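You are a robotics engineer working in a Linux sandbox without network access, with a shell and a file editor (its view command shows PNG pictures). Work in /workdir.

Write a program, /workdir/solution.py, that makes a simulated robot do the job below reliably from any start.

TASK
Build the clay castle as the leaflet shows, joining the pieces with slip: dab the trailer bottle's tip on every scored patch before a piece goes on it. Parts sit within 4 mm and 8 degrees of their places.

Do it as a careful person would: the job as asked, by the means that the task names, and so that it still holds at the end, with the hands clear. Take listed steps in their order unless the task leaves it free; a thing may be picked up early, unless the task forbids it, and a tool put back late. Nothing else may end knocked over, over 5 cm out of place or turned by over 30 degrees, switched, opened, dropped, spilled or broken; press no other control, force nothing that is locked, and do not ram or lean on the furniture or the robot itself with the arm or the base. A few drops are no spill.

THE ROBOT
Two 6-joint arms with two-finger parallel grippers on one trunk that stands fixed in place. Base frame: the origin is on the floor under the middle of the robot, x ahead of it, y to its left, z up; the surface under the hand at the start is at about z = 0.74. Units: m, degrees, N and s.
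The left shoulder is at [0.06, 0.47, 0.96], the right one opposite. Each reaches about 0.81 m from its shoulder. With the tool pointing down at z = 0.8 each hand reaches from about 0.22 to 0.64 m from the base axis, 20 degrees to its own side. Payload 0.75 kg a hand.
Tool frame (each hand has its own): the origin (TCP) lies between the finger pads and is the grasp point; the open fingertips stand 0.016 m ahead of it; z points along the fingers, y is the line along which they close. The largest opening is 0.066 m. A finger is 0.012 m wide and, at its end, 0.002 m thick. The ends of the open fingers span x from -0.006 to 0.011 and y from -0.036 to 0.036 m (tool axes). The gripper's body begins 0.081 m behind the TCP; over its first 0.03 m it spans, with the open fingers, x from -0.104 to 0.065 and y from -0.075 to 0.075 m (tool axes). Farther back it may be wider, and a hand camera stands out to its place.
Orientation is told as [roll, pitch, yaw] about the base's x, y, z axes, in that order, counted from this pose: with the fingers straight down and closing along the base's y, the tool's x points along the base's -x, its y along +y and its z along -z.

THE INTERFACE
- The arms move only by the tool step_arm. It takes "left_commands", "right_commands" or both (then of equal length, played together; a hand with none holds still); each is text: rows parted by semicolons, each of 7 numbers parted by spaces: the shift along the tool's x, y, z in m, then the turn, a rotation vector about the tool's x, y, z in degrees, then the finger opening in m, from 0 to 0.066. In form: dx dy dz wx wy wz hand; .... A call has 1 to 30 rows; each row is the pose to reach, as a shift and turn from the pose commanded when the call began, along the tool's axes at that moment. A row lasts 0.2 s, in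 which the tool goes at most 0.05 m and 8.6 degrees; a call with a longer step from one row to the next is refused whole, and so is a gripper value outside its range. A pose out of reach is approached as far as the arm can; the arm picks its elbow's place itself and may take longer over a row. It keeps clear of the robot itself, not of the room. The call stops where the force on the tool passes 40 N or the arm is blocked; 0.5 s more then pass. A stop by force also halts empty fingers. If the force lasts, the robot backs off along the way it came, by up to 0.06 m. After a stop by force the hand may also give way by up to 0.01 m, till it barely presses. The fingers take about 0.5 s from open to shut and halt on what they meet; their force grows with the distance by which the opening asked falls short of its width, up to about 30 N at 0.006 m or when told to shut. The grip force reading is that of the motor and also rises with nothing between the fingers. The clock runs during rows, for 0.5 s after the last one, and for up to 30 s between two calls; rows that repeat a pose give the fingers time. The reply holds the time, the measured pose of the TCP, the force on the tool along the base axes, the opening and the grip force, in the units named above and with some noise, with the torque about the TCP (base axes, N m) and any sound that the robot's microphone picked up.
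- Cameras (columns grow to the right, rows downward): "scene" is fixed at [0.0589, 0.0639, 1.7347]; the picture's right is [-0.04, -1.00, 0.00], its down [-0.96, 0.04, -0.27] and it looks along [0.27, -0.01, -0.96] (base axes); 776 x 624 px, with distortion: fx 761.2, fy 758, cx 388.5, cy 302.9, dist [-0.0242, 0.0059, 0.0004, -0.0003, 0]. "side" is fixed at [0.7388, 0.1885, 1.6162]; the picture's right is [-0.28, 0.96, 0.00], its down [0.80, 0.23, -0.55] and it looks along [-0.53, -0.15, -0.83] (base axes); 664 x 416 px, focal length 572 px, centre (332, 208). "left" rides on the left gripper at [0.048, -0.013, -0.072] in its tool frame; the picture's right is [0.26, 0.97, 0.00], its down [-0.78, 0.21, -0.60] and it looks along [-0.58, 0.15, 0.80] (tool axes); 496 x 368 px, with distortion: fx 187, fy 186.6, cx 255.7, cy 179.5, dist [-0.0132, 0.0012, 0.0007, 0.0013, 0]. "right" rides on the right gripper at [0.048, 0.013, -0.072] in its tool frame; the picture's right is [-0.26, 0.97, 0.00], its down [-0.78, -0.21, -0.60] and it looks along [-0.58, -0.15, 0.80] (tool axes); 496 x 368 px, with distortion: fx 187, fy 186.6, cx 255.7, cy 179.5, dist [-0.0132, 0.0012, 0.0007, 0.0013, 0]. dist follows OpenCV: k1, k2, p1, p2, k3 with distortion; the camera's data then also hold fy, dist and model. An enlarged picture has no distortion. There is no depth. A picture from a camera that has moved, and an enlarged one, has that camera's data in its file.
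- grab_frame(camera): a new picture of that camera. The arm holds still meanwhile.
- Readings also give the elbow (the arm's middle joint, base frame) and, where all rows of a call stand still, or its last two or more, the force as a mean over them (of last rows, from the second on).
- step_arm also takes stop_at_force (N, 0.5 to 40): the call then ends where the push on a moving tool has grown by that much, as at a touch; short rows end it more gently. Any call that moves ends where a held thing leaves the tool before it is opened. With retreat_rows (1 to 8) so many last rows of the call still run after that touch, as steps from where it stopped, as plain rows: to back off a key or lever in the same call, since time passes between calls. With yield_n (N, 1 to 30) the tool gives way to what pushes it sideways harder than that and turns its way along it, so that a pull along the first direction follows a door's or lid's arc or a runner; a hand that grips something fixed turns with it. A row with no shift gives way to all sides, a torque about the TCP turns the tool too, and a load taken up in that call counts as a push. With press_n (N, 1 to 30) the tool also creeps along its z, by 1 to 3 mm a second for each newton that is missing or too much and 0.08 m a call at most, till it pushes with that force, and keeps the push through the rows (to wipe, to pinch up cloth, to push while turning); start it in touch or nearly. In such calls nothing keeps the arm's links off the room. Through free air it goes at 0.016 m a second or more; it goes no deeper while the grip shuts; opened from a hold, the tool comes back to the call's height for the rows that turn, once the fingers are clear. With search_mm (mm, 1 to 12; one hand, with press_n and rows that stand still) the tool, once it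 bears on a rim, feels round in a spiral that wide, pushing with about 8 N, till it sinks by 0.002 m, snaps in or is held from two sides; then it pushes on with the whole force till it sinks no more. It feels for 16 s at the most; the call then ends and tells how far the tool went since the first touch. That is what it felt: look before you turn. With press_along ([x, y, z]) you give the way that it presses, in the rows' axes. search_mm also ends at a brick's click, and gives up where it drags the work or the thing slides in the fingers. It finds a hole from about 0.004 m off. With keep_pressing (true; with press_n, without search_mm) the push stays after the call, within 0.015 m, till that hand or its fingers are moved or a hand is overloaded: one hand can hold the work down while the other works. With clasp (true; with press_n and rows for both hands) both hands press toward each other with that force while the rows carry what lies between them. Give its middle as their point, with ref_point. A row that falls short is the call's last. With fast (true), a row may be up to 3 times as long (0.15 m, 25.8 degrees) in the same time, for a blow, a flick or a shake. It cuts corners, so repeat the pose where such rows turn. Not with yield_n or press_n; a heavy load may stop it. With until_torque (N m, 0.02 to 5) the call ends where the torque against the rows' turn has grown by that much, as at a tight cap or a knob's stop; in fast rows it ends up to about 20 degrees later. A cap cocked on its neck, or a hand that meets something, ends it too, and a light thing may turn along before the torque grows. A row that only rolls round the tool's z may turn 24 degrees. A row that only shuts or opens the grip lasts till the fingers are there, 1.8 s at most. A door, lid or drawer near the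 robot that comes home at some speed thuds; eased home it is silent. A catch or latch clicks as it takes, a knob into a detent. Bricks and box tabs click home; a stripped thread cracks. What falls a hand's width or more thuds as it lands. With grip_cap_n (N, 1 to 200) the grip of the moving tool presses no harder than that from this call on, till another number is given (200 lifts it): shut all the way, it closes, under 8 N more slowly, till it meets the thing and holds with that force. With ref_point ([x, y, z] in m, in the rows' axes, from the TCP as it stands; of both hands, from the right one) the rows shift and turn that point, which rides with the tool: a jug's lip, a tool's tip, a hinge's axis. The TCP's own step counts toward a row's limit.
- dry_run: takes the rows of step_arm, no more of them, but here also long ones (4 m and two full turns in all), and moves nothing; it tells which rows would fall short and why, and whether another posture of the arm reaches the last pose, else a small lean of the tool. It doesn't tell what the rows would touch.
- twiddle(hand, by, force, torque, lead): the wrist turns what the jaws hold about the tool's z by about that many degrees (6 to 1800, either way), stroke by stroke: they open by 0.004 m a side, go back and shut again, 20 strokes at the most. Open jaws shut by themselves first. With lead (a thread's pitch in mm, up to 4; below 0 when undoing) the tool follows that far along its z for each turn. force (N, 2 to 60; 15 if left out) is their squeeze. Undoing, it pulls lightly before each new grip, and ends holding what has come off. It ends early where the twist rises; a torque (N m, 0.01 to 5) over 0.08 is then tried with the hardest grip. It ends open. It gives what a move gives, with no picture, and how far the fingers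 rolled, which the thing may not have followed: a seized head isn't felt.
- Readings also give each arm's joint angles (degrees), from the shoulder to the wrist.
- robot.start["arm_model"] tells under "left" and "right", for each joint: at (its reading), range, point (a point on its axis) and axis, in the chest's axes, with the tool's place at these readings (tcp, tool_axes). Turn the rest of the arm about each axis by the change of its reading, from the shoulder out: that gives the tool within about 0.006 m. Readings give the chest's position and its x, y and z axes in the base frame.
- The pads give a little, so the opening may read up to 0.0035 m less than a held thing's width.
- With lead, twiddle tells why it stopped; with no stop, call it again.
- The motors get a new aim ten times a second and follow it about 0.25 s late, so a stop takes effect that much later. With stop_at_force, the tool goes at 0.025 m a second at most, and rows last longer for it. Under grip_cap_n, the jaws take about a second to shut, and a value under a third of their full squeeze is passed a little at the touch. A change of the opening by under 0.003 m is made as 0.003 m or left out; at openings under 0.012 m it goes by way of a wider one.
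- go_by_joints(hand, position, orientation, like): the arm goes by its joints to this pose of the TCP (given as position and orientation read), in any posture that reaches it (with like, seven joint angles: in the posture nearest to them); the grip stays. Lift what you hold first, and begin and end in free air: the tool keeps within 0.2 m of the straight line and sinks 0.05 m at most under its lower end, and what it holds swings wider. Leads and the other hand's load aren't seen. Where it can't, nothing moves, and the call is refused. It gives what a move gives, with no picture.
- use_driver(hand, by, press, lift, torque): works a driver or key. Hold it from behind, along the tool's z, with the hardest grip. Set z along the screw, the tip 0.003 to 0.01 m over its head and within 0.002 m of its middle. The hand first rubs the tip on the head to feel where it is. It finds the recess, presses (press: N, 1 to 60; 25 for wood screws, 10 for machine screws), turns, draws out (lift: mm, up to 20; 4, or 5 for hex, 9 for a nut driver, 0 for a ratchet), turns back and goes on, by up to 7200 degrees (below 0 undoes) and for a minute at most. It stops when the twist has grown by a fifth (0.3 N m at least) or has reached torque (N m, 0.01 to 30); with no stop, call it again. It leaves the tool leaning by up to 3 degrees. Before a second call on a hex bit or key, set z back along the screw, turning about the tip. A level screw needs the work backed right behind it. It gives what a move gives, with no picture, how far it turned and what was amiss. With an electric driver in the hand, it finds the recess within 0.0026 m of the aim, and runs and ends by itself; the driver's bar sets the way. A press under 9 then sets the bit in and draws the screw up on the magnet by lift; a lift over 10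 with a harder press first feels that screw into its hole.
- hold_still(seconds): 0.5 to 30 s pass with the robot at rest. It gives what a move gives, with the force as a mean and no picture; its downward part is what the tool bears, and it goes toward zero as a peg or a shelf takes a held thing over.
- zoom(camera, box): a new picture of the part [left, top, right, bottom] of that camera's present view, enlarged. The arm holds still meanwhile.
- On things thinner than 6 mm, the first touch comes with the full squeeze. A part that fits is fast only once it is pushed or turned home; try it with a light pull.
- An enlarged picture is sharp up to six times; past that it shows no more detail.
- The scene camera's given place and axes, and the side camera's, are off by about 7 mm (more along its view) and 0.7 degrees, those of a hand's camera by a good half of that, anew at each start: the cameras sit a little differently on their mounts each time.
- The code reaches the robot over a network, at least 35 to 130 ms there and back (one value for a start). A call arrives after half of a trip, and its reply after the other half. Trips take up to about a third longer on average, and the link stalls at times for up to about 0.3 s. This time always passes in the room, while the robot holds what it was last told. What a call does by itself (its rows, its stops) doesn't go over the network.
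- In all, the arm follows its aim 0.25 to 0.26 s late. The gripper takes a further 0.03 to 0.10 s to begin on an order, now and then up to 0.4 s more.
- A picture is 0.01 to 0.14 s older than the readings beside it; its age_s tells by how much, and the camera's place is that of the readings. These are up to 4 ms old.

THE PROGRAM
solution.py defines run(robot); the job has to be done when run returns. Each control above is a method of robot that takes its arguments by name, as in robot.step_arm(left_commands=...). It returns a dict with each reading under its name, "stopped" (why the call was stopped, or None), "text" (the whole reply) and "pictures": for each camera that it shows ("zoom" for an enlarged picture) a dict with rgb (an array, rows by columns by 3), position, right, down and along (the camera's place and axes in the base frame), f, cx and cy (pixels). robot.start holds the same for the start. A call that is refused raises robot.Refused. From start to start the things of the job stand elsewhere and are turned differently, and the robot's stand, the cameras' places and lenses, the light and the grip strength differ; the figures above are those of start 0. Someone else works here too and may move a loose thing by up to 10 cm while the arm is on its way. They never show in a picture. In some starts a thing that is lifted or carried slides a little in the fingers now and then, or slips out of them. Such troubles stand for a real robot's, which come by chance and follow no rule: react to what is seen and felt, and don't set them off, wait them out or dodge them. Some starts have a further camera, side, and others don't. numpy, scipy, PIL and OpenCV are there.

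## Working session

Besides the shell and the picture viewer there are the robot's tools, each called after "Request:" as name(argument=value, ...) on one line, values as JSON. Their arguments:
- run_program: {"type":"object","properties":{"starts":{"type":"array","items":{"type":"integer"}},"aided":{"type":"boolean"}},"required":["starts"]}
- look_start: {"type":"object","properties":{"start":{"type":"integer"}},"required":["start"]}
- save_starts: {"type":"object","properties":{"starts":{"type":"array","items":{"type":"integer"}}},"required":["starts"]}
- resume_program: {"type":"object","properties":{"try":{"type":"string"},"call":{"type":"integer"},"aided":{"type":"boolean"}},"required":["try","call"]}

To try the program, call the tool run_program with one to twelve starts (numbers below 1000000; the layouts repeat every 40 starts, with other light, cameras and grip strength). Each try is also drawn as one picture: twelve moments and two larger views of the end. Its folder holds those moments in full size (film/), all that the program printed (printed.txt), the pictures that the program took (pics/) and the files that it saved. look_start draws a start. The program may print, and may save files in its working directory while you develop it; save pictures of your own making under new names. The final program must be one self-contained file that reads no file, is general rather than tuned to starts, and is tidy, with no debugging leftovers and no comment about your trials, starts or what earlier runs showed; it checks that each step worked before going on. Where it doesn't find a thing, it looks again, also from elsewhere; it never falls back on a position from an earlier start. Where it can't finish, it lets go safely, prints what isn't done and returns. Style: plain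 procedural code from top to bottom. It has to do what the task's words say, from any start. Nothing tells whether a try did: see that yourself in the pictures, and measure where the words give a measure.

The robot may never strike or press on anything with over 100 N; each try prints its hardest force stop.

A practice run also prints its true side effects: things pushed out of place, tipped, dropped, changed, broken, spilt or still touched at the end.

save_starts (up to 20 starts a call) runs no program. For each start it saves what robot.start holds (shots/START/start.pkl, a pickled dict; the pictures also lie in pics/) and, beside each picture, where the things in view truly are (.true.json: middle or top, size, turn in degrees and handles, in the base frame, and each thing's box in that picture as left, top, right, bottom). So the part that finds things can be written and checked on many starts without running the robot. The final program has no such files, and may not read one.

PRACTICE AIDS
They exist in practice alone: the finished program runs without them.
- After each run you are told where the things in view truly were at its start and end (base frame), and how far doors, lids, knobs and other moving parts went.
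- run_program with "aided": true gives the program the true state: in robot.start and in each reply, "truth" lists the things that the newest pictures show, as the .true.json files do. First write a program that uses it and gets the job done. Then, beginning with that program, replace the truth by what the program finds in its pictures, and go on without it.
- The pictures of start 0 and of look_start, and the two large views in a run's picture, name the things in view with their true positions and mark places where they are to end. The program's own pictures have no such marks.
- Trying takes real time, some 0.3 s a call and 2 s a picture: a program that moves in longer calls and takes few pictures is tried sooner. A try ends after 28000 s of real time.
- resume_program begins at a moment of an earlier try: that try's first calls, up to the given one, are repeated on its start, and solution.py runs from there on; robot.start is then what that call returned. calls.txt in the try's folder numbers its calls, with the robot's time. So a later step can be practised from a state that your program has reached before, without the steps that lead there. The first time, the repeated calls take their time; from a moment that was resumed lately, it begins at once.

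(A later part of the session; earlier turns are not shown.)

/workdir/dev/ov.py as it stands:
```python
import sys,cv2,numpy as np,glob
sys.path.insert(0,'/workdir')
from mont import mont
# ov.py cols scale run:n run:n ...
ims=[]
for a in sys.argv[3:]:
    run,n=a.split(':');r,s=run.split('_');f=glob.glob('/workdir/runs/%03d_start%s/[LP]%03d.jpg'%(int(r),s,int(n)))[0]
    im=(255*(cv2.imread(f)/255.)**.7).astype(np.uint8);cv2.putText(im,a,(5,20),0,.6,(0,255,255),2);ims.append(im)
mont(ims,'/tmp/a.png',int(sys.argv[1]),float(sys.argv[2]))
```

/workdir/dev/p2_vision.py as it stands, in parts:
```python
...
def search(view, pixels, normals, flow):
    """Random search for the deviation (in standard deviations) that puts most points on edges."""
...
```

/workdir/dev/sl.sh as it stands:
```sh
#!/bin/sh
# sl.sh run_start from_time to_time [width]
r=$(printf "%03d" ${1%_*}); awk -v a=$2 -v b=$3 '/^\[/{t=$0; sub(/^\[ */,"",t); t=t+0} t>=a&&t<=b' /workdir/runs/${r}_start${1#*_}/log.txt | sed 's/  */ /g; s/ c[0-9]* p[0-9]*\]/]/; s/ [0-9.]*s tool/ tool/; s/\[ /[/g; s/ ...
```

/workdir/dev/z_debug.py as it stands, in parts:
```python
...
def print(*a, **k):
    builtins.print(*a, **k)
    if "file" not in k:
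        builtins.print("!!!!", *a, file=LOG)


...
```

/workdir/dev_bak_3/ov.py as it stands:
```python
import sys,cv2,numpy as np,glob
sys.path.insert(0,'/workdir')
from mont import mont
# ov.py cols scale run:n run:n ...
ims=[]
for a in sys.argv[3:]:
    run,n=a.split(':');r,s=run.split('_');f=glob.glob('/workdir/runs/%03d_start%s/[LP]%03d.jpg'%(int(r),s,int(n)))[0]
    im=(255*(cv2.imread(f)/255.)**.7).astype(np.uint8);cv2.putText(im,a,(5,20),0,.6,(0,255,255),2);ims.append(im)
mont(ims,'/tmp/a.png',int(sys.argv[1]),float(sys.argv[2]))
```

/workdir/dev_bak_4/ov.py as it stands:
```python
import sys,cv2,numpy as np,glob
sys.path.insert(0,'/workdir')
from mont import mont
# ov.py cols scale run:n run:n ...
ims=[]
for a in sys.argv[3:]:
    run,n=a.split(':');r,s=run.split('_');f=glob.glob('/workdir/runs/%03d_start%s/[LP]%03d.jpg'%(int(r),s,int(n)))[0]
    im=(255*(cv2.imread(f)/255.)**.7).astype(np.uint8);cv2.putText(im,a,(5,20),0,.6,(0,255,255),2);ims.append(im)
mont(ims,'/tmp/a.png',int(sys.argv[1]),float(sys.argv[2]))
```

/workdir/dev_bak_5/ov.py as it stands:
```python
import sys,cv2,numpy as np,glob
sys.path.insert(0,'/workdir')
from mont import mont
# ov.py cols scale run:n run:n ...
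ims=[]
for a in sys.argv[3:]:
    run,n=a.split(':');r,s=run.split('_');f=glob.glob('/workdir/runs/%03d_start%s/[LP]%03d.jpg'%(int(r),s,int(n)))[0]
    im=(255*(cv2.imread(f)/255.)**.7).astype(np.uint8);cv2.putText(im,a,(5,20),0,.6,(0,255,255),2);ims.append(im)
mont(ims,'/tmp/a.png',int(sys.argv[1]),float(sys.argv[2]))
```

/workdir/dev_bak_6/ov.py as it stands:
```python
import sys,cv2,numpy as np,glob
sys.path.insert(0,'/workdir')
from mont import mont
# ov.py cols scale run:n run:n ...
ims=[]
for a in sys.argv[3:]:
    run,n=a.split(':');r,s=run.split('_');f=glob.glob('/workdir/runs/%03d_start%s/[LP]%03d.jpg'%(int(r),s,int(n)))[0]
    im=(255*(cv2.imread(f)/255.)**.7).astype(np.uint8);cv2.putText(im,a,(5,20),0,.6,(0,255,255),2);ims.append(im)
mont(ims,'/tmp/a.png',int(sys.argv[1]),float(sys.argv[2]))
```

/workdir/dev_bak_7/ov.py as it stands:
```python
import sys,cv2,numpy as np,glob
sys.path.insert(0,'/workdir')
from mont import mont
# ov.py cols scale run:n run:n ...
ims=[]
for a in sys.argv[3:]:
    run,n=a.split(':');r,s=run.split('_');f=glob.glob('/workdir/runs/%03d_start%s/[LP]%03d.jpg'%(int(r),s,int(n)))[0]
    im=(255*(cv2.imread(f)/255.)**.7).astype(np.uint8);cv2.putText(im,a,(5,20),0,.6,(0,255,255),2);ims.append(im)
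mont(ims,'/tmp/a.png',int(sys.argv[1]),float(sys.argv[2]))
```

```bash
cd /workdir/dev; python ov.py 4 1.0 49_4009:65 49_4009:69 49_4009:72 49_4009:73 49_4020:54 49_4020:55 49_4020:56 49_4020:60; python -c "
import cv2;print(cv2.imread('/tmp/a.png').shape)"
```

```text
(738, 1984, 3)
```

View /tmp/a.png

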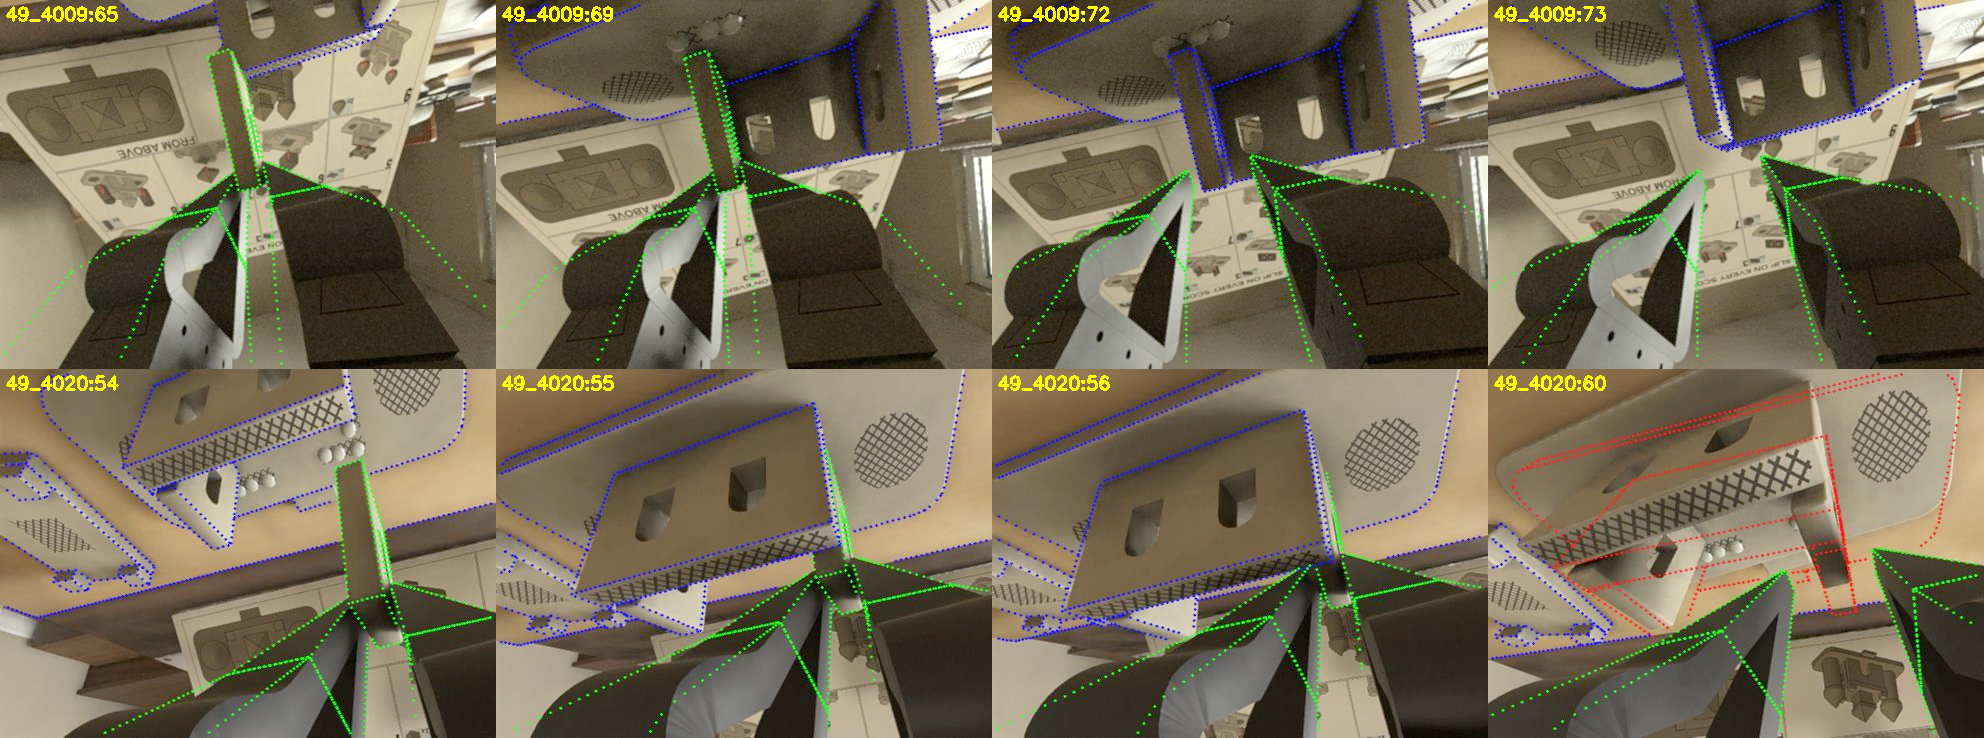

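```bash
cd /workdir/dev; sh sl.sh 49_4009 398 460 190 | grep -v "touch_down"; echo; sh sl.sh 49_4032 400 450 190 | grep -v touch_down
```

```text
[398] L75 r q1.04 h tool[-1. -0.9 0.8][0 0.1 -0.]
[398] ROUND ['short wall', 'gate wall']
[398] review short wall
[408] L76 l q0.86 h tool[1.8 0.9 -0.7][0 -0.1 0.] short wall(57,0.93,0.65)[-5. -0.6 -0.][0 0. -0.8] floor(292,0.88,0.84)[0.5 -0.6 0.][0. 0. 0.4] 
[408] L77 l q0.87 h tool[-0.3 0. -0.][0 0 -0.] short wall(59,0.90,0.67)[-0.4 0 -0.][0 0. -0.2] floor(288,0.89,0.84)[-0.3 -0.1 0.][0. 0. 0.] 
[408] ROUND ['gate wall']
[408] pick gate wall left tilt 20 at [493.8 230.1 748.] cost 0.9
[411] miss [2.7 1. 1.6][0.1 -0.4 0.2] F [1.7, -0.8, 2.3]
[411] L78 l q0.81 h tool[-1.1 -0.3 -0.1][-0.1 0.1 -0.] gate wall(266,0.83,0.79)[0.6 -0.7 -0.][0. 0. 0.2]
[414] miss [-0.4 0.1 0.5][-0.2 0.1 0.1] F [1.3, -0.9, 1.2]
[415] fingers 0.0 -> 9.1
[416] join gate wall
[423] L79 l q0.84 h0.77 tool[-0.3 0.2 0.4][-0.1 0. 0.] floor(405,0.86,0.79)[-0.8 -0.1 -0.][0. 0 0.2] held(266)[0.1 -0.5 -0.6][0.5 0 0.] 
[426] miss [0.1 1.3 -4.1][0.5 0.3 0.2] F [1.9, 0.9, 1.8]
[426] L80 l q0.98 h0.79 tool[-0.2 0. -0.2][0 0. -0.] held(267)[0.1 0.1 0.3][0. 0.1 -0.] 
[428] miss [-0.8 0.4 -0.5][0.3 0.3 0.2] F [-1.7, 3.3, 1.2]
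[428] L81 l q0.99 h0.80 tool[0.1 0 0.][0 0 -0.] held(267)[0. 0. -0.1][-0.1 0 -0.] 
[432] miss [-2.8 -2.6 -0.2][-0.1 0. -0.4] F [1.4, -0.1, 1.0]
[432] L82 l q0.87 h0.78 tool[0.1 0.3 0.1][0 0 0.1] held(259)[0 0. -0.][0 0. 0.] 
[434] touch miss [-2.3 -1.6 3.3][-0.1 0. -0.2] F [-3.2, 2.1, 3.0]
[434] L83 l q0.89 h0.89 tool[-0.2 0. -0.1][-0.1 0 -0.1] held(173)[0.4 -0.2 0.8][0.4 0.4 -0.1] 
[436] touch miss [-3.3 -1.7 2.3][-0.2 0.4 -0.3] F [0.1, 0.8, 3.5]
[436] L84 l q0.89 h0.91 tool[-0.2 -0.2 0.2][0. 0. -0.] held(170)[0.1 0 -0.][0.1 0.1 -0.1] 
[439] touch miss [-3.6 -2. 2.3][-0.1 0.3 0.] F [-5.8, 4.6, 4.9]
[439] L85 l q0.87 h0.91 tool[-0.1 0 -0.1][0. 0. -0.1] held(170)[0.1 -0.1 0.1][0.1 0.1 -0.] 
[441] touch miss [-3.4 -4.1 2.8][-0.3 0.2 -0.3] F [0.2, -0.9, 3.0]
[441] L86 l q0.86 h0.89 tool[-0.1 -0.1 -0.2][0 0. -0.] held(189)[-0.1 0.1 0.][-0.1 -0.1 0.1] 
[444] touch miss [-3.2 -3.1 1.9][-0.1 0.3 -0.5] F [-4.2, 1.7, 4.0]
[444] L87 l q0.88 h0.91 tool[-0.2 0 0.1][0. 0. -0.1] held(170)[0.2 -0.2 0.][0.2 0.1 -0.1] 
[446] touch miss [-4.3 -2.9 1.9][0.2 0.5 -0.4] F [-6.6, 6.2, 4.2]
[446] L88 l q0.89 h0.88 tool[0.1 -0.4 0.1][0 0 0.] held(169)[0.1 0. 0.1][0 0. -0.] 
[448] touch miss [-5.2 -2.9 2.3][-0.1 0.3 -0.2] F [-8.4, 6.0, 2.2]
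[448] L89 l q0.86 h0.88 tool[0.3 -0.4 -0.1][0 0 0.] held(169)[0.1 -0.1 0.1][0.2 0. -0.] 
[451] touch miss [-4.2 -3.4 2.9][0 0.2 -0.4] F [-1.0, 0.1, 3.5]
[452] fingers 33.6 -> 33.9
[452] L90 l q0.71 h tool[0. 0.3 0.][0. -0.1 0.] gate wall(267,0.73,0.45)[0.3 -0.2 0.][0. 0.1 -0.4] floor(555,0.74,0.71)[0.5 1.7 -0.1][0. 0 0.5] 
[454] L91 l q0.78 h tool[-0.3 0.4 -0.3][0. -0.1 -0.] gate wall(234,0.81,0.67)[0.3 0.2 0.][0. 0.1 0.1] floor(523,0.80,0.77)[0.2 0.4 -0.][0 0. 0.2] 
[456] miss [2.4 2.3 1.7][-0.2 -0.2 0.2] F [2.0, -0.5, 1.6]
[457] fingers 0.0 -> 9.1
[457] L92 l q0.85 h0.79 tool[-0.7 0.1 -0.][0. 0.1 0.] held(173)[-0.4 -1.2 0.1][1.4 0.2 0.2] 
!!!! 457 s: the gate wall does not on its place
[457] recover 

[404] miss [3. 0.2 1.5][0.3 -0.5 0.1] F [1.0, -0.6, 1.4]
[404] L57 r q0.81 h tool[0.1 -0.3 0.2][0 0.1 -0.1] short wall(226,0.83,0.62)[-0.4 0.7 -0.][0 0 -0.7]
[406] miss [-0.1 0.5 1.][-0.2 -0.4 -0.] F [0.1, 0.1, 2.6]
[406] L58 r q0.71 h tool[0. -0.2 -0.2][0. 0.1 -0.] short wall(223,0.88,0.43)[0.1 0.4 0.][0. 0 0.]
[409] miss [-0.6 0.2 0.2][0.2 0.2 0.] F [1.3, -0.2, 2.0]
[410] fingers 0.0 -> 9.4
[411] join short wall
[420] L59 r q0.98 h0.86 tool[0.1 -0.3 0.3][-0.4 0 0.1] floor(90,1.00,0.80)[0.2 0.1 -0.][0.1 0. -0.1] held(176)[-0.1 0.6 -0.2][-0.5 0 0.3] 
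[423] miss [-1. -0.8 -5.2][-0.8 0.8 0.] F [-0.8, -0.5, 1.5]
[423] L60 r q1.06 h0.86 tool[-0.1 -0.1 -0.1][0 0 0.] held(179)[-0.1 0. -0.4][0.1 -0.2 0.] 
[425] miss [-1.4 -0.6 -4.4][-0.5 0.2 -0.] F [-11.3, -7.6, -0.9]
[425] L61 r q1.08 h0.83 tool[0. 0.1 -0.1][0 0 0.] held(179)[0.1 0 -0.3][0. 0.5 -0.] 
[428] miss [0.4 -0.2 -0.3][-0.2 0.1 -0.1] F [-7.9, -5.4, 0.7]
[428] L62 r q1.07 h0.84 tool[-0.1 0. 0.2][0.1 0. 0.] held(177)[0 -0.2 1.3][0. -0.7 -0.2] 
[431] miss [-1.4 -0.7 -1.1][-0.2 0.1 -0.1] F [-9.6, -7.6, 0.8]
[431] L63 r q0.98 h tool[0.1 -0.1 -0.7][0.2 0. -0.2] held(177)[0. 0. 0.][0. 0. 0.] 
[434] touch miss [3.1 0.3 4.7][0.6 -0.1 -0.3] F [1.1, -0.4, 2.5]
[434] L64 r q1.00 h tool[-0.3 -0.2 0.3][0. 0 0.] held(177)[0. 0. 0.][0. 0. 0.] 
[436] touch miss [1.6 -0.6 2.9][0.2 0.1 0.1] F [-5.9, -4.8, 2.4]
[438] fingers 27.6 -> 27.4
[438] L65 r q0.54 h tool[-0.1 -0.2 -0.4][0 0. -0.] short wall(36,0.78,0.26)[0.4 0.4 -0.][0 0. 0.5] floor(236,0.80,0.80)[-0.8 -0.6 0.][-0.1 0 0.4] 
[440] fingers 0.0 -> 9.4
[440] L66 r q0.99 h tool[-0.1 0.3 0.3][0. 0 -0.] held(36)[0. 0. 0.][0. 0. 0.] 
[442] touch miss [2. 1.1 4.2][0.4 -0.3 -0.3] F [1.2, 0.5, 1.6]
[444] fingers 33.6 -> 33.3
[444] L67 r q0.63 h tool[0.2 -0.2 0.1][0 0 0.] short wall(40,0.80,0.35)[-0.3 0.3 -0.][0 0 0.3] floor(206,0.70,0.60)[0.1 0.2 -0.][0 0 -0.1] 
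[446] fingers 0.0 -> 0.0
[447] fingers 23.6 -> 24.0
!!!! 447 s: the fingers did not close on the short wall
[447] recover 
```

```bash
cd /workdir; cat > dev/joinerr.py <<'EOF'
import sys,glob,re,numpy as np,collections
# joinerr.py run ... : true-mine error of the held piece against the floor along the looks of a join (aided runs)
S=collections.defaultdict(list)
for r in sys.argv[1:]:
  for f in sorted(glob.glob('/workdir/runs/%s_start*/log.txt'%r)):
    cur=None
    for l in open(f):
        m=re.match(r'\[\s*(\d+) c\d+ p\d+\] (.*)',l)
        if not m: continue
        t,s=int(m[1]),m[2]
        if s.startswith('join '):
            cur=dict(run=f.split('/')[3],t=t,touch=0,e=[]); S[s[5:].strip()].append(cur)
        elif cur is not None:
            if 'touch_down ->' in s: cur['touch']+=1
            elif s.startswith('L'):
                k=re.search(r'true-mine \[([^\]]*)\]',s)
                if k: cur['e'].append((cur['touch'],'held' in s,np.array(k[1].split(),float),s.split()[0]))
            elif s.startswith('measure_castle') or s.startswith('pick'): cur=None
def rms(a): 
    a=np.array(a).reshape(-1,3); return '%2d %s max %.1f'%(len(a),np.sqrt((a**2).mean(0)).round(1),np.linalg.norm(a[:,:2],axis=1).max()) if len(a) else '-'
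for k,v in S.items():
    print(k)
    print('   before touch',rms([[e for e in c['e'] if e[0]==0][-1][2] for c in v if any(e[0]==0 for e in c['e'])]))
    for n in (1,2,3,4): print('   held after',n,rms([e[2] for c in v for e in c['e'] if e[1] and (e[0]==n if n<4 else e[0]>=4)]))
    print('   released   ',rms([c['e'][-2][2] for c in v if len(c['e'])>2 and not c['e'][-2][1]]))
    print('   risen      ',rms([c['e'][-1][2] for c in v if len(c['e'])>2 and not c['e'][-1][1]]))
EOF
python dev/joinerr.py 041 048 050
```

```text
window wall
   before touch 16 [0.6 0.8 0.6] max 1.7
   held after 1  8 [0.8 0.3 0.8] max 1.5
   held after 2  3 [0.7 0.7 0.4] max 1.3
   held after 3  3 [0.6 0.5 0.3] max 0.9
   held after 4  2 [1.  1.1 0.7] max 2.1
   released    16 [0.7 0.7 0.7] max 1.7
   risen       16 [0.6 0.6 0.7] max 1.4
short wall
   before touch 34 [1.1 1.2 1.8] max 4.8
   held after 1 19 [1.5 0.7 1.5] max 4.0
   held after 2 12 [1.5 0.7 2.6] max 3.5
   held after 3  9 [2.  1.5 1.2] max 4.1
   held after 4 11 [1.9 1.5 1.6] max 3.3
   released    30 [0.8 0.6 0.7] max 1.9
   risen       30 [0.7 0.5 0.7] max 1.8
gate wall
   before touch 15 [0.4 0.7 1. ] max 1.2
   held after 1  9 [0.4 0.8 0.7] max 2.3
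   held after 2  3 [0.4 0.4 0.6] max 0.6
   held after 3  1 [0.4 0.7 0.1] max 0.8
   held after 4  2 [0.2 0.7 0.6] max 0.9
   released    15 [0.4 0.8 0.7] max 1.6
   risen       15 [0.4 0.6 0.7] max 1.2
roof
   before touch 20 [0.5 0.8 1. ] max 1.9
   held after 1  6 [0.6 0.5 1.1] max 1.3
   held after 2  3 [0.4 0.7 0.2] max 0.9
   held after 3  3 [0.5 0.2 0.9] max 0.8
   held after 4 10 [1.7 2.  1.2] max 6.9
   released    13 [0.4 0.6 1.1] max 1.5
   risen       13 [0.4 0.6 1.2] max 1.6
turret
   before touch 13 [0.5 1.8 1.4] max 6.0
   held after 1  6 [0.6 1.6 1.6] max 3.9
   held after 2  1 [0.9 0.3 0.7] max 0.9
   held after 3  1 [0.6 0.8 0.6] max 1.0
   held after 4 -
   released    13 [0.6 0.6 0.9] max 1.4
   risen       13 [0.4 0.7 0.9] max 1.4
spire
   before touch 13 [0.5 0.4 0.8] max 0.9
   held after 1  8 [0.5 0.7 0.6] max 1.2
   held after 2  7 [0.5 0.5 0.8] max 1.0
   held after 3  1 [0.1 1.1 0.5] max 1.1
   held after 4 -
   released    13 [0.6 0.7 0.7] max 1.7
   risen       13 [0.6 0.6 0.7] max 1.7
tower
   before touch 26 [1.  0.8 1.5] max 2.6
   held after 1 16 [0.8 1.3 1.3] max 3.8
   held after 2  9 [0.8 1.7 1.3] max 3.2
   held after 3  6 [1.  1.5 1.2] max 3.3
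   held after 4  7 [1.2 1.6 1.1] max 3.1
   released    26 [0.9 1.1 1. ] max 2.9
   risen       26 [0.8 0.9 1. ] max 2.3
cone
   before touch 26 [0.8 0.8 1. ] max 2.1
   held after 1 15 [0.9 0.7 0.7] max 2.4
   held after 2  3 [0.5 1.  0.5] max 1.6
   held after 3  1 [0.5 0.6 0.1] max 0.8
   held after 4  1 [0.2 0.5 0.1] max 0.5
   released    26 [0.8 0.8 0.7] max 2.2
   risen       26 [0.7 0.8 0.7] max 1.8
```

```bash
cd /workdir/dev; python ov.py 4 1.0 49_4032:62 49_4032:64 49_4032:65 49_4032:67 49_4009:76 49_4014:118 49_4014:119 49_4014:120; sh sl.sh 49_4032 447 520 150 | grep -v "miss \[" | head -30;  sh sl.sh 49_4014 627 680 170 | grep -v "touch_down"
```

```text
[447] fingers 23.6 -> 24.0
!!!! 447 s: the fingers did not close on the short wall
[447] recover 
[453] P68 1.5s lost [] tipped [('bottle', 0), ('short wall', 16), ('tower', 1)] unknown ['short wall']
[453] ROUND ['short wall', 'short wall', 'gate wall']
[453] review short wall
[453] ROUND ['short wall', 'short wall', 'gate wall']
[460] L69 l q0.42 h tool[0.1 0.1 -0.2][0. 0. -0.] short wall(107,0.45,0.22)[0. 0. 0.][0. 0. 0.]
[464] L70 l q0.96 h tool[-0.5 0.4 -0.5][0.1 0.1 0.]
[469] L71 l q0.09 h tool[-0.1 -0.1 0.2][0 0. -0.] short wall(137,0.22,0.15)[0. 0. 0.][0. 0. 0.]
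[475] L72 l q0.97 h tool[-0.2 0 0.1][0. 0. -0.]
[480] L73 l q0.43 h tool[0 0.1 -0.1][0. 0 0.] short wall(110,0.45,0.30)[0. 0. 0.][0. 0. 0.]
!!!! 480 s: the short wall is not where it seemed to lie
[480] recover 
[486] P74 1.5s lost ['short wall'] tipped [('bottle', 0), ('tower', 1)] unknown ['short wall']
[494] L75 l q0.96 h tool[0. 0.1 -0.1][0 0. -0.]
[498] L76 l q0.94 h tool[-0.4 0.2 -0.][0. 0 -0.]
[498] P77 3.7s lost [] tipped [('bottle', 0), ('tower', 1)] unknown []
[498] ROUND ['short wall', 'short wall', 'gate wall']
[498] pick short wall left tilt 50 at [362.1 -28.6 748.] cost 5.0
[512] L78 l q0.13 h tool[-0.1 0 0.][0. 0. 0.] short wall(118,0.18,0.08)[0. 0. 0.][0. 0. 0.]
!!!! 512 s: the short wall is not where the left hand expected it
[512] recover 
[518] P79 1.6s lost ['short wall'] tipped [('bottle', 0), ('tower', 1)] unknown []
[627] join turret
[635] L109 r q0.83 h0.71 tool[-0.2 -0.4 -0.8][0.1 0. -0.1] floor(262,0.85,0.78)[-0.1 0.5 -0.][0. 0. 0.2] held(176)[0.2 0.1 1.6][0.3 2.4 0.] 
[638] miss [-1.4 -0.2 -4.8][-0.8 0.5 -0.2] F [-2.6, -3.8, 0.8]
[638] L110 r q0.98 h0.67/0.77 tool[0.5 0.5 -0.2][0.1 0 -0.1] held(152)[-3.7 0 -10.][-0.3 -28.1 0.] 
[642] miss [-0.2 -3.6 -0.2][-0.6 -0.5 -0.3] F [1.1, 1.4, 0.6]
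[642] L111 r q1.00 h0.75 tool[-0.6 -0.7 -1.1][-0.1 0.2 -0.] held(155)[0.4 0.1 -0.6][-0.1 0.4 -0.1] 
[644] miss [0.9 -0.2 1.1][0.3 0.1 -0.7] F [1.1, 0.6, 2.5]
[644] L112 r q1.01 h0.70 tool[0.2 0.1 0.6][0. 0 0.] held(154)[0.1 0. 0.2][-0.1 0.4 -0.1] 
[648] miss [0.2 0.9 5.7][0.6 -0.3 -0.] F [1.9, 0.7, 6.0]
[648] L113 r q0.98 h0.72 tool[0. 0.2 0.2][0. 0 0.] held(145)[-0.1 0 -0.2][0. -0.4 0.2] 
[650] touch miss [2.5 4.2 13.8][1.2 -0.8 -0.2] F [1.1, -0.6, 13.0]
[650] L114 r q0.99 h0.80 tool[-0.2 -0.1 -0.2][0. 0 -0.] held(111)[-4.1 0.2 3.][0.3 0.1 0.1] 
[653] touch miss [0 -0.8 -2.2][-0.3 -0.1 -0.1] F [0.8, -0.1, 3.1]
[655] touch miss [-0.5 -0.5 -0.1][-0.3 0.1 0.] F [-0.1, -1.1, 4.6]
[657] touch miss [0.3 1.5 5.4][0.5 -0.2 -0.1] F [2.1, -0.2, 9.4]
[657] L115 r q0.99 h0.83 tool[0.4 0.4 -0.][0 0 0.] held(87)[-3.8 -0.1 5.1][0.1 1.2 0.1] 
[660] touch miss [0.1 -0.6 -3.1][-0.4 0. 0.4] F [-0.9, -0.9, 1.1]
[662] touch miss [0.5 -0.3 -1.7][-0.2 -0.2 0.1] F [1.0, 0.6, 1.9]
[664] touch miss [0.4 -1.5 -1.1][-0.3 0.1 -0.] F [1.6, 0.2, 5.1]
[666] touch miss [0 -0.5 1.7][0.1 0 0.3] F [-0.8, -1.3, 4.8]
[666] L116 r q0.97 h0.87 tool[0. 0.2 -0.2][0 0. -0.] held(86)[-3.8 -0.1 6.7][0. 1.7 -0.1] 
[669] touch miss [-0.6 -0.8 -3.7][-0.5 0.2 0.2] F [-0.1, -0.7, 1.1]
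[671] touch miss [-0.9 -0.2 -2.5][-0.3 0.1 0.] F [-0.2, -0.3, 2.0]
[673] touch miss [-0.5 -0.9 -1.1][-0.3 0.1 0.1] F [2.0, 0.3, 3.7]
[675] touch miss [0.1 0.2 1.2][0.1 -0.1 0.3] F [0.5, -0.5, 6.2]
!!!! 675 s: the turret met nothing where it should
[675] recover 
```

View /tmp/a.png

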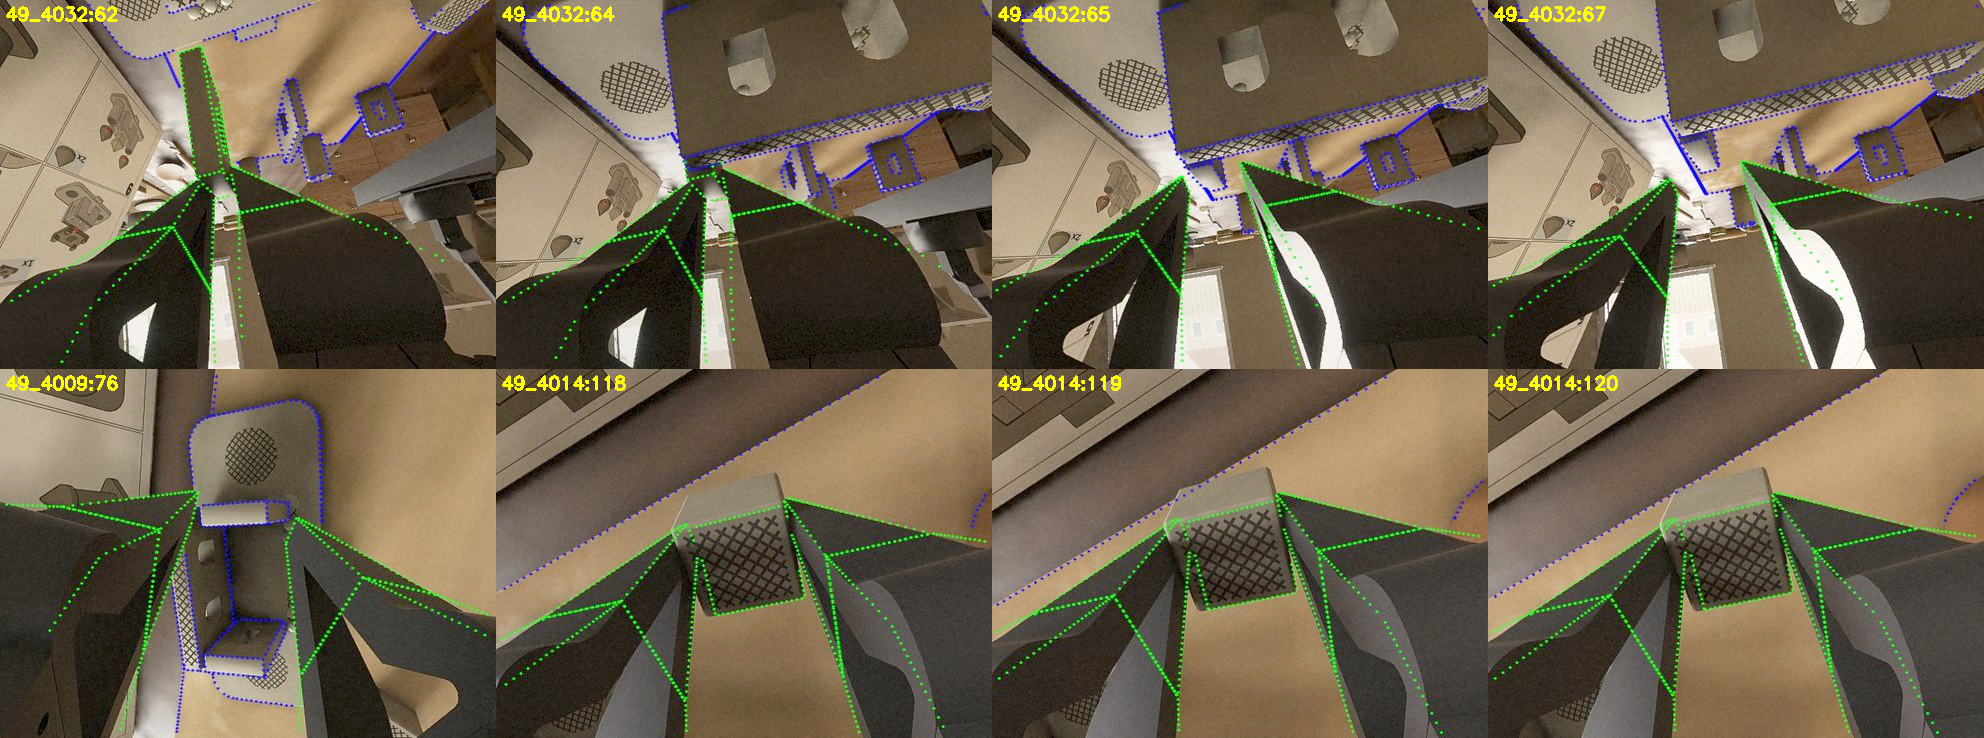

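```bash
cd /workdir; cat > dev/seatstat.py <<'EOF'
import sys,glob,re,numpy as np,collections
S=collections.defaultdict(lambda: collections.defaultdict(list)); T=[]
for r in sys.argv[1:]:
  for f in sorted(glob.glob('/workdir/runs/%s_start*/log.txt'%r)):
    kind=None;n=0
    for l in open(f):
        m=re.match(r'\[\s*(\d+) c\d+ p\d+\] (.*)',l)
        if not m: continue
        t,s=int(m[1]),m[2]
        if s.startswith('join '): kind=s[5:].strip(); n=0
        elif s.startswith('measure_castle'): t0=t
        elif 'seats true-mine' in s:
            w=s.split()[2:]
            if len(w)<3: continue
            n+=1; T.append(t-t0)
            S[kind][n].append([float(w[-2]),float(w[-1])])
            last=w
    for i in range(0,len(last),3): S['END'][last[i]].append([float(last[i+1]),float(last[i+2])])
for k,v in S.items():
    print(k,*['%s: %d rms %s max %.1f |'%(n,len(a),np.sqrt((np.array(a)**2).mean(0)).round(1),np.linalg.norm(a,axis=1).max()) for n,a in v.items()])
print('view time',np.percentile(T,[10,50,90]))
EOF
python dev/seatstat.py 041 048 050; sed -n 1,400p dev/p2_vision.py | sed -n '/^def edge_points/,$p'
```

```text
window wall 1: 16 rms [0.5 0.5] max 1.3 | 2: 16 rms [0.5 0.6] max 1.1 |
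END win: 16 rms [0.6 0.5] max 1.3 | sho: 30 rms [0.6 0.6] max 1.8 | gat: 15 rms [0.6 0.6] max 1.4 | roo: 13 rms [0.6 0.5] max 1.3 | tur: 13 rms [0.5 0.5] max 1.2 | spi: 13 rms [0.8 0.5] max 1.4 | tow: 26 rms [0.6 0.5] max 1.3 | con: 26 rms [0.6 0.5] max 1.5 |
short wall 1: 30 rms [0.5 0.6] max 1.8 | 2: 30 rms [0.5 0.6] max 1.6 |
gate wall 1: 15 rms [0.5 0.5] max 1.1 | 2: 15 rms [0.5 0.5] max 1.1 |
roof 1: 13 rms [0.5 0.6] max 1.7 | 2: 13 rms [0.5 0.6] max 1.7 |
turret 1: 13 rms [0.7 0.5] max 1.4 | 2: 13 rms [0.8 0.5] max 1.4 |
spire 1: 13 rms [0.7 0.8] max 1.8 | 2: 13 rms [0.7 0.7] max 1.8 |
tower 1: 26 rms [0.7 0.6] max 1.7 | 2: 26 rms [0.6 0.6] max 1.8 |
cone 1: 26 rms [0.7 0.7] max 2.1 | 2: 26 rms [0.7 0.6] max 1.9 |
view time [2. 4. 5.]
def edge_points(view, thing, step, others=(), screens=(), plain=False):
    """Points about step pixels apart on the thing's visible edges, with the edges' normals in the picture.

    plain leaves out the openings and takes nothing as hidden but what faces away."""
    shape, eye = thing.shape, view.T[:3, 3]
    facing = shape.faces @ np.r_[apply(inverse(thing.T), eye), 1] > 0
    drawn = (facing[:, 0] != facing[:, 1]) | (facing[:, 0] & shape.sharp)
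    ends = apply(thing.T, shape.ends[drawn & ~(shape.pierced & (plain or not thing.known))])
    depth = np.maximum((ends.mean(1) - eye) @ view.T[:3, 2], 0.04)
    sight = ends.mean(1) - eye
    across = np.cross(ends[:, 1] - ends[:, 0], sight / np.linalg.norm(sight, axis=1)[:, None])
    run = np.r_[0, np.cumsum(np.minimum(np.linalg.norm(across, axis=1) * view.f / depth, 2000))]
    marks = np.arange(step / 2, run[-1], step)
    edge = np.searchsorted(run, marks) - 1
    tangents = ends[edge, 1] - ends[edge, 0]
    points = ends[edge, 0] + tangents * ((marks - run[edge]) / np.diff(run)[edge])[:, None]
    pixels = project(view, points)
    keep = ((pixels > 4) & (pixels < view.size - 5)).all(1) & ((points - eye) @ view.T[:3, 2] > 0.02)
    if not plain:
        keep[keep] = ~hidden(eye, points[keep], [thing] + [t for t in others if t is not thing])
        keep[keep] = ~hidden(eye, points[keep], screens, 1.2 * MM)
    points, pixels = points[keep], pixels[keep]
    way = project(view, points + 1e-3 * tangents[keep]) - pixels
    normals = way[:, ::-1] * [1, -1] / np.maximum(np.linalg.norm(way, axis=1), 1e-12)[:, None]
    return points, pixels, normals


def direction_layer(normals):
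    return np.round(np.arctan2(normals[:, 1], normals[:, 0]) * 8 / np.pi).astype(np.int32) % 8


def pixel_flow(view, points, pivot):
    """How the points' pixels move with a twist about the pivot (n x 2 x 6)."""
    local = (points - view.T[:3, 3]) @ view.T[:3, :3]
    rows = view.T[:3, :2].T - (local[:, :2] / local[:, 2:])[:, :, None] * view.T[:3, 2]
    rows *= (view.f / local[:, 2])[:, None, None]
    return np.concatenate([rows, np.cross((points - pivot)[:, None], rows)], 2)


def search(view, pixels, normals, flow):
    """Random search for the deviation (in standard deviations) that puts most points on edges."""
    flow = flow.astype(np.float32)
    layer = direction_layer(normals)
    gains, axes = np.linalg.eigh(np.einsum("nik,nil->kl", flow, flow) / len(flow))
    gains = np.sqrt(np.maximum(gains, 1e-9))
    cells = np.prod(np.maximum(gains / 1.2, 1))
    trials = RNG.standard_normal((int(np.clip(60 * cells, 300, 5000)), flow.shape[2])) * 1.3
    trials[0] = 0
    for blur, jitter in ((4, 3.0), (4, 1.5), (2, 0.9), (2, 0.5), (1, 0)):
        if blur > 2 and gains.max() < 1.5:
            continue
        z = trials.astype(np.float32)
        score = look_up(edge_maps(view, blur), layer, pixels[:, 0] + z @ flow[:, 0].T,
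                        pixels[:, 1] + z @ flow[:, 1].T).mean(1) - 0.004 * (z * z).sum(1)
        best = trials[np.argsort(-score)[:25]]
        steps = RNG.standard_normal((400, len(gains))) * np.minimum(jitter / gains, 0.6) @ axes.T
        trials = np.vstack([best, np.repeat(best, 16, 0) + steps])
    return best[0]


def nearest_edges(view, pixels, normals, reach):
    """For each point the offset along its normal to the likeliest edge, and how clear that edge is."""
    offsets = np.arange(-reach - 1.5, reach + 1.6, 0.5, dtype=np.float32)
    line = (pixels[:, None] + offsets[:, None] * normals[:, None]).astype(np.float32)
    side = (normals[:, None, ::-1] * [1.3, -1.3]).astype(np.float32)
    profile = sum(cv2.remap(channels(view), line + k * side, None, cv2.INTER_LINEAR,
                            borderMode=cv2.BORDER_REPLICATE) for k in (-1, 0, 1)) / 3
    slope = np.linalg.norm(profile[:, 2:] - profile[:, :-2], axis=2)
    left, mid, right = slope[:, :-2], slope[:, 1:-1], slope[:, 2:]
    clear = mid ** 2 / (mid ** 2 + 0.035 ** 2) * ((mid >= left) & (mid > right))
    liking = clear * np.sqrt(mid / (slope.max(1, keepdims=True) + 1e-6))
    pick = np.arange(len(pixels)), (liking * np.exp(-0.5 * (offsets[2:-2] / (0.7 * reach)) ** 2)).argmax(1)
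    bend = np.minimum(left[pick] - 2 * mid[pick] + right[pick], -1e-6)
    return offsets[2:-2][pick[1]] + np.clip(0.25 * (left[pick] - right[pick]) / bend, -0.3, 0.3), clear[pick]


def firmness(view, points, normals, on_edge):
    """Of the edge points that fix a level direction, the least share that lies on an edge, and the largest off one."""
    pull = np.einsum("ni,nik->nk", normals, pixel_flow(view, points, view.T[:3, 3])[:, :, :2])
    pull *= ((points - view.T[:3, 3]) @ view.T[:3, 2] / view.f)[:, None]
    on, off = (eigvalsh(pull.T @ (pull * w[:, None]), pull.T @ pull + 5 * np.eye(2)) for w in (on_edge, 1 - on_edge))
    return on[0], off[1]


def freedom(things, factor, pivot=None):
    """Things that may be off together by a twist with this spread; things=None stands for the camera."""
    return Record(things=things, factor=factor, z=np.zeros(factor.shape[1]),
                  pivot=middle_of(things[0]) if pivot is None else pivot, covariance=None)


def fit(view, things, freedoms, screens=(), others=(), step=4.0, wide=True):
    """Move the camera and things within their freedoms till the things' edges lie on the picture's.

    screens and others only hide. Each thing gets seen (number of visible edge points) and
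    match (the share of them that lie on an edge); each freedom gets its remaining covariance."""
    solids = list(things) + list(others)
    screens = list(screens) + without(view.riders, *things)
    movers = [[view] + view.riders if f.things is None else f.things for f in freedoms]
    origins = [[t.T for t in group] for group in movers]
    spans = np.cumsum([0] + [len(f.z) for f in freedoms])

    def place():
        for f, group, origin in zip(freedoms, movers, origins):
            for thing, T in zip(group, origin):
                thing.T = twisted(T, f.factor @ f.z, f.pivot)

    def gather(chosen):
        found = [edge_points(view, t, step, solids, screens) for t in chosen]
        owner = np.concatenate([np.full(len(p[0]), i) for i, p in enumerate(found)])
        return owner, *(np.vstack(a) for a in zip(*found))

    def flow_of(f, chosen, owner, points):
        moved = [f.things is None or among(t, f.things) for t in chosen]
        sign = -1.0 if f.things is None else 1.0
        return sign * np.array(moved)[owner, None, None] * (pixel_flow(view, points, f.pivot) @ f.factor)

    for f in freedoms if wide else ():
        chosen = things if f.things is None else f.things
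        owner, points, pixels, normals = gather(chosen)
        if len(points) >= 12:
            some = RNG.permutation(len(points))[:300]
            f.z = search(view, pixels[some], normals[some], flow_of(f, chosen, owner[some], points[some]))
            place()
    information = np.eye(spans[-1])
    for reach in (3.0, 2.5, 2.0, 1.5):
        owner, points, pixels, normals = gather(things)
        counts = np.bincount(owner, minlength=len(things))
        on_edge = np.zeros(len(points))
        if len(points) < 8:
            break
        offset, clear = nearest_edges(view, pixels, normals, reach)
        J = np.einsum("ni,nik->nk", normals, np.concatenate([flow_of(f, things, owner, points) for f in freedoms], 2))
        z, change = np.concatenate([f.z for f in freedoms]), np.zeros(spans[-1])
        trust = clear / 0.7 ** 2 / np.sqrt(1 + counts[owner] / 30)
        for _ in range(4):
            weight = trust / (1 + ((offset - J @ change) / (0.4 * reach)) ** 2) ** 2
            information = np.eye(len(z)) + J.T @ (J * weight[:, None])
            change = np.linalg.solve(information, J.T @ (weight * offset) - z)
        for f, a, b in zip(freedoms, spans, spans[1:]):
            f.z = (z + change)[a:b]
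        place()
        on_edge = (np.abs(offset - J @ change) < 1.0) * np.minimum(clear / 0.6, 1)
    covariance = np.linalg.inv(information)
    for f, a, b in zip(freedoms, spans, spans[1:]):
        f.covariance = f.factor @ covariance[a:b, a:b] @ f.factor.T
    for i, thing in enumerate(things):
        own = owner == i
        thing.seen, thing.match = counts[i], on_edge[own].sum() / max(counts[i], 1)
        thing.firm, thing.amiss = firmness(view, points[own], normals[own], on_edge[own])
    return on_edge.mean() if len(on_edge) else 0.0
```

```bash
cd /workdir; cp -r dev dev_bak_8; cat dev/ed.py; grep -n "\.sure\|\.good\|first_grip" dev/p[0-9a]_*.py; sed -n '/^def inspect/,/^def /p' dev/p[0-9a]_*.py | head -60; sed -n '/^def find_things/,$p' dev/p8_locate.py
```

```text
def edit(f,*pairs):
    s=open('/workdir/dev/'+f).read()
    for a,b in zip(pairs[::2],pairs[1::2]):
        assert s.count(a)==1,(f,a,s.count(a))
        s=s.replace(a,b)
    open('/workdir/dev/'+f,'w').write(s)
def between(f,a,b=None):
    s=open('/workdir/dev/'+f).read();i=s.index(a);return s[i:s.index(b,i) if b else None]
dev/p7_look.py:84:    start, best, shift = tool @ (arm.grip if covered else arm.first_grip), (0.35, None), 0.6 if covered else 1.5
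dev/p7_look.py:103:    distance, angle = miss_of(arm.grip, arm.first_grip)
dev/p7_look.py:105:        arm.first_grip = arm.grip
dev/p7_look.py:148:    doubtful = focus and not focus[0].sure
dev/p8_locate.py:66:    thing.sure = thing.flat = found.flat and off_board(WORLD.board, middle_of(thing)) < -0.012 and (
dev/p8_locate.py:73:        thing.sure = thing.flat = True
dev/p8_locate.py:106:            bottle.T, bottle.lost, bottle.flat, bottle.sure = stand.T @ IN_STAND, False, False, True
dev/p8_locate.py:152:    while not (piece.sure and (piece.known or not piece.variants)):
dev/p8_locate.py:154:            if piece.sure:
dev/p8_locate.py:165:                 [] if piece.sure else [piece.T] + [aligned(T, piece) for T in piece.rivals])
dev/p8_locate.py:167:            if piece.sure:
dev/p8_locate.py:171:        if last is not None and not piece.sure:
dev/p8_locate.py:174:            piece.sure = (np.linalg.norm(apply(last, piece.shape.middle) - middle_of(piece)) < 6 * MM
dev/pa_build.py:30:    arm.grip = arm.first_grip = closed_grip(piece, tool_at(arm))
dev/pa_build.py:85:    piece.flat, piece.sure, piece.rivals = piece is not WORLD.bottle, True, []
dev/pa_build.py:99:        if grip is not arm.first_grip:
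dev/pa_build.py:100:            grip, place = arm.first_grip, places[best_place(arm, anchor.T @ places, rise, extras)]
dev/pa_build.py:282:            arm.grip = arm.first_grip = inverse(tool_at(arm)) @ shifted(tool_at(arm) @ arm.grip, -height * UP)
dev/pa_build.py:320:    step.seat, step.joined, step.good = seat, WORLD.time, is_seated(step, piece, seat, 4.2 * MM)
dev/pa_build.py:485:        grip = arm.first_grip
dev/pa_build.py:489:        if miss_of(grip, arm.first_grip)[1] > 6 * DEG:
dev/pa_build.py:643:        if not step.good:
def inspect(piece):
    """Look at a piece from several sides till two looks agree on its pose and it is clear which way up it is."""
    arm = nearest_arm(middle_of(piece))
    sides_seen, last = [], None
    while not (piece.sure and (piece.known or not piece.variants)):
        if len(sides_seen) == (3 if last is None else 6):
            if piece.sure:
                piece.known = True
                return
            refute(piece)
            raise Trouble(f"the {piece.kind} is not where it seemed to lie")
        use_arm(arm)
        arm.asked = WIDEST
        sides_seen.append(telling_side(piece, sides_seen))
        go_view(arm, middle_of(piece), 0.14 + piece.shape.radius, sides_seen[-1])
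        try:
            look(arm, [piece], corners_of(piece), 0.45,
                 [] if piece.sure else [piece.T] + [aligned(T, piece) for T in piece.rivals])
        except Trouble:
            if piece.sure:
                refute(piece)
                raise
            continue
        if last is not None and not piece.sure:
            last = aligned(last, piece)
            turned = rot_vector(last[:3, :3].T @ piece.T[:3, :3]) * [1, 1, piece.shape.turns > 0]
            piece.sure = (np.linalg.norm(apply(last, piece.shape.middle) - middle_of(piece)) < 6 * MM
                          and np.linalg.norm(turned) < 6 * DEG)
        last = piece.T


# ---------------------------------------------------------------- grasps, and routes by way of the board

# For each kind: the axis along which the fingers close, x and z of the spot that they pinch, how far their
# tips go past it (all in mm), and a cost.
PINCHES = {
    "window wall": [(1, 0, 44, 7, 0), (2, 0, 0, 7, 1)],
    "gate wall": [(1, 0, 46, 7, 0), (2, 22, 0, 7, 1)],
    "short wall": [(1, 0, 49.5, 7, 0), (1, 0, 10, 7, 1), (0, 0, 42, 7, 0.2), (0, 0, 28, 7, 0.4), (0, 0, 13, 7, 1)]
    + [(1, x, z, 5, 1.5) for x in (-9, 9) for z in (49.5, 28, 7)],
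    "roof": [(1, 0, 4.5, 7, 0)],
    "turret": [(1, 0, 14, 7, 0), (2, 0, 0, 7, 0.2), (1, 0, 14, -2, 0.5), (2, 0, 0, -2, 0.7)],
    "spire": [(1, 0, 5, 7, 0)],
    "tower": [(1, 0, 52, 7, 0), (1, 0, 36, 7, 0.3), (1, 0, 18, 7, 1.5), (1, 0, 62, 5, 2.5), (1, 0, 67, 4, 4)],
    "cone": [(1, 0, 5, 7, 0)],
    "bottle": [(1, 0, 112, 7, 0), (1, 0, 96, 7, 0.2), (1, 0, 82, 7, 0.5)],
}
PADS = np.array([2.65, 0, 11]) * MM
SELF_RIGHTING = ("cone", "spire")  # Let go on the edge of their foot, these settle upright.
CARRY_COST = 3.0
LETTING_GO = 3 * MM  # The fingers need to open this much less to let go than to come down around a thing.


def grasps_of(kind):
def find_things():
    """Look over the table with the scene camera, and with the hands for what that does not show."""
    locate(scene_plan(), True)
    left, right = WORLD.arms
    for arm, along in ((left, -0.2), (left, -0.38), (right, 0.0), (right, 0.24)):
        if any(t.lost for t in WORLD.things) and arm.held is None and not WORLD.floor.lost:
            locate(hand_plan(arm, along), False)
    for thing in WORLD.things:
        thing.missed = False


def bottle_is_home():
    return np.linalg.norm((inverse(WORLD.stand.T @ IN_STAND) @ WORLD.bottle.T)[:3, 3]) < 15 * MM


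def aligned(T, piece):
    """Of the poses that have the same outline as T, the one turned least from the piece's."""
    turns = [v.turn for v in piece.variants] or [np.eye(4)]
    return max((T @ turn @ like for turn in turns for like in likes_of(piece.shape)),
               key=lambda A: np.trace(A[:3, :3].T @ piece.T[:3, :3]))


def telling_side(piece, sides_seen):
    """The direction from which a look would tell most about a piece."""
    faces = [(piece.T @ v.turn)[:3, 2] for v in piece.variants if v.odds > piece.variants[0].odds - 2.01]
    if "wall" in piece.kind:
        faces = [piece.T[:3, 1], -piece.T[:3, 1]]
    home = shoulder_of(nearest_arm(middle_of(piece))) - middle_of(piece)
    sides = [np.array([0.7 * np.cos(a), 0.7 * np.sin(a), 0.71]) for a in np.arange(16) * np.pi / 8]
    return max(sides, key=lambda side: sum(np.clip(face @ side, 0, 0.6) for face in faces) * (not piece.known)
               + 0.5 * home @ side - 2 * sum(max(side @ seen - 0.55, 0) for seen in sides_seen))


def refute(piece):
    piece.lost = True
    WORLD.refuted.append((outline_kind(piece), middle_of(piece)))


def inspect(piece):
    """Look at a piece from several sides till two looks agree on its pose and it is clear which way up it is."""
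    arm = nearest_arm(middle_of(piece))
    sides_seen, last = [], None
    while not (piece.sure and (piece.known or not piece.variants)):
        if len(sides_seen) == (3 if last is None else 6):
            if piece.sure:
                piece.known = True
                return
            refute(piece)
            raise Trouble(f"the {piece.kind} is not where it seemed to lie")
        use_arm(arm)
        arm.asked = WIDEST
        sides_seen.append(telling_side(piece, sides_seen))
        go_view(arm, middle_of(piece), 0.14 + piece.shape.radius, sides_seen[-1])
        try:
            look(arm, [piece], corners_of(piece), 0.45,
                 [] if piece.sure else [piece.T] + [aligned(T, piece) for T in piece.rivals])
        except Trouble:
            if piece.sure:
                refute(piece)
                raise
            continue
        if last is not None and not piece.sure:
            last = aligned(last, piece)
            turned = rot_vector(last[:3, :3].T @ piece.T[:3, :3]) * [1, 1, piece.shape.turns > 0]
            piece.sure = (np.linalg.norm(apply(last, piece.shape.middle) - middle_of(piece)) < 6 * MM
                          and np.linalg.norm(turned) < 6 * DEG)
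        last = piece.T
```

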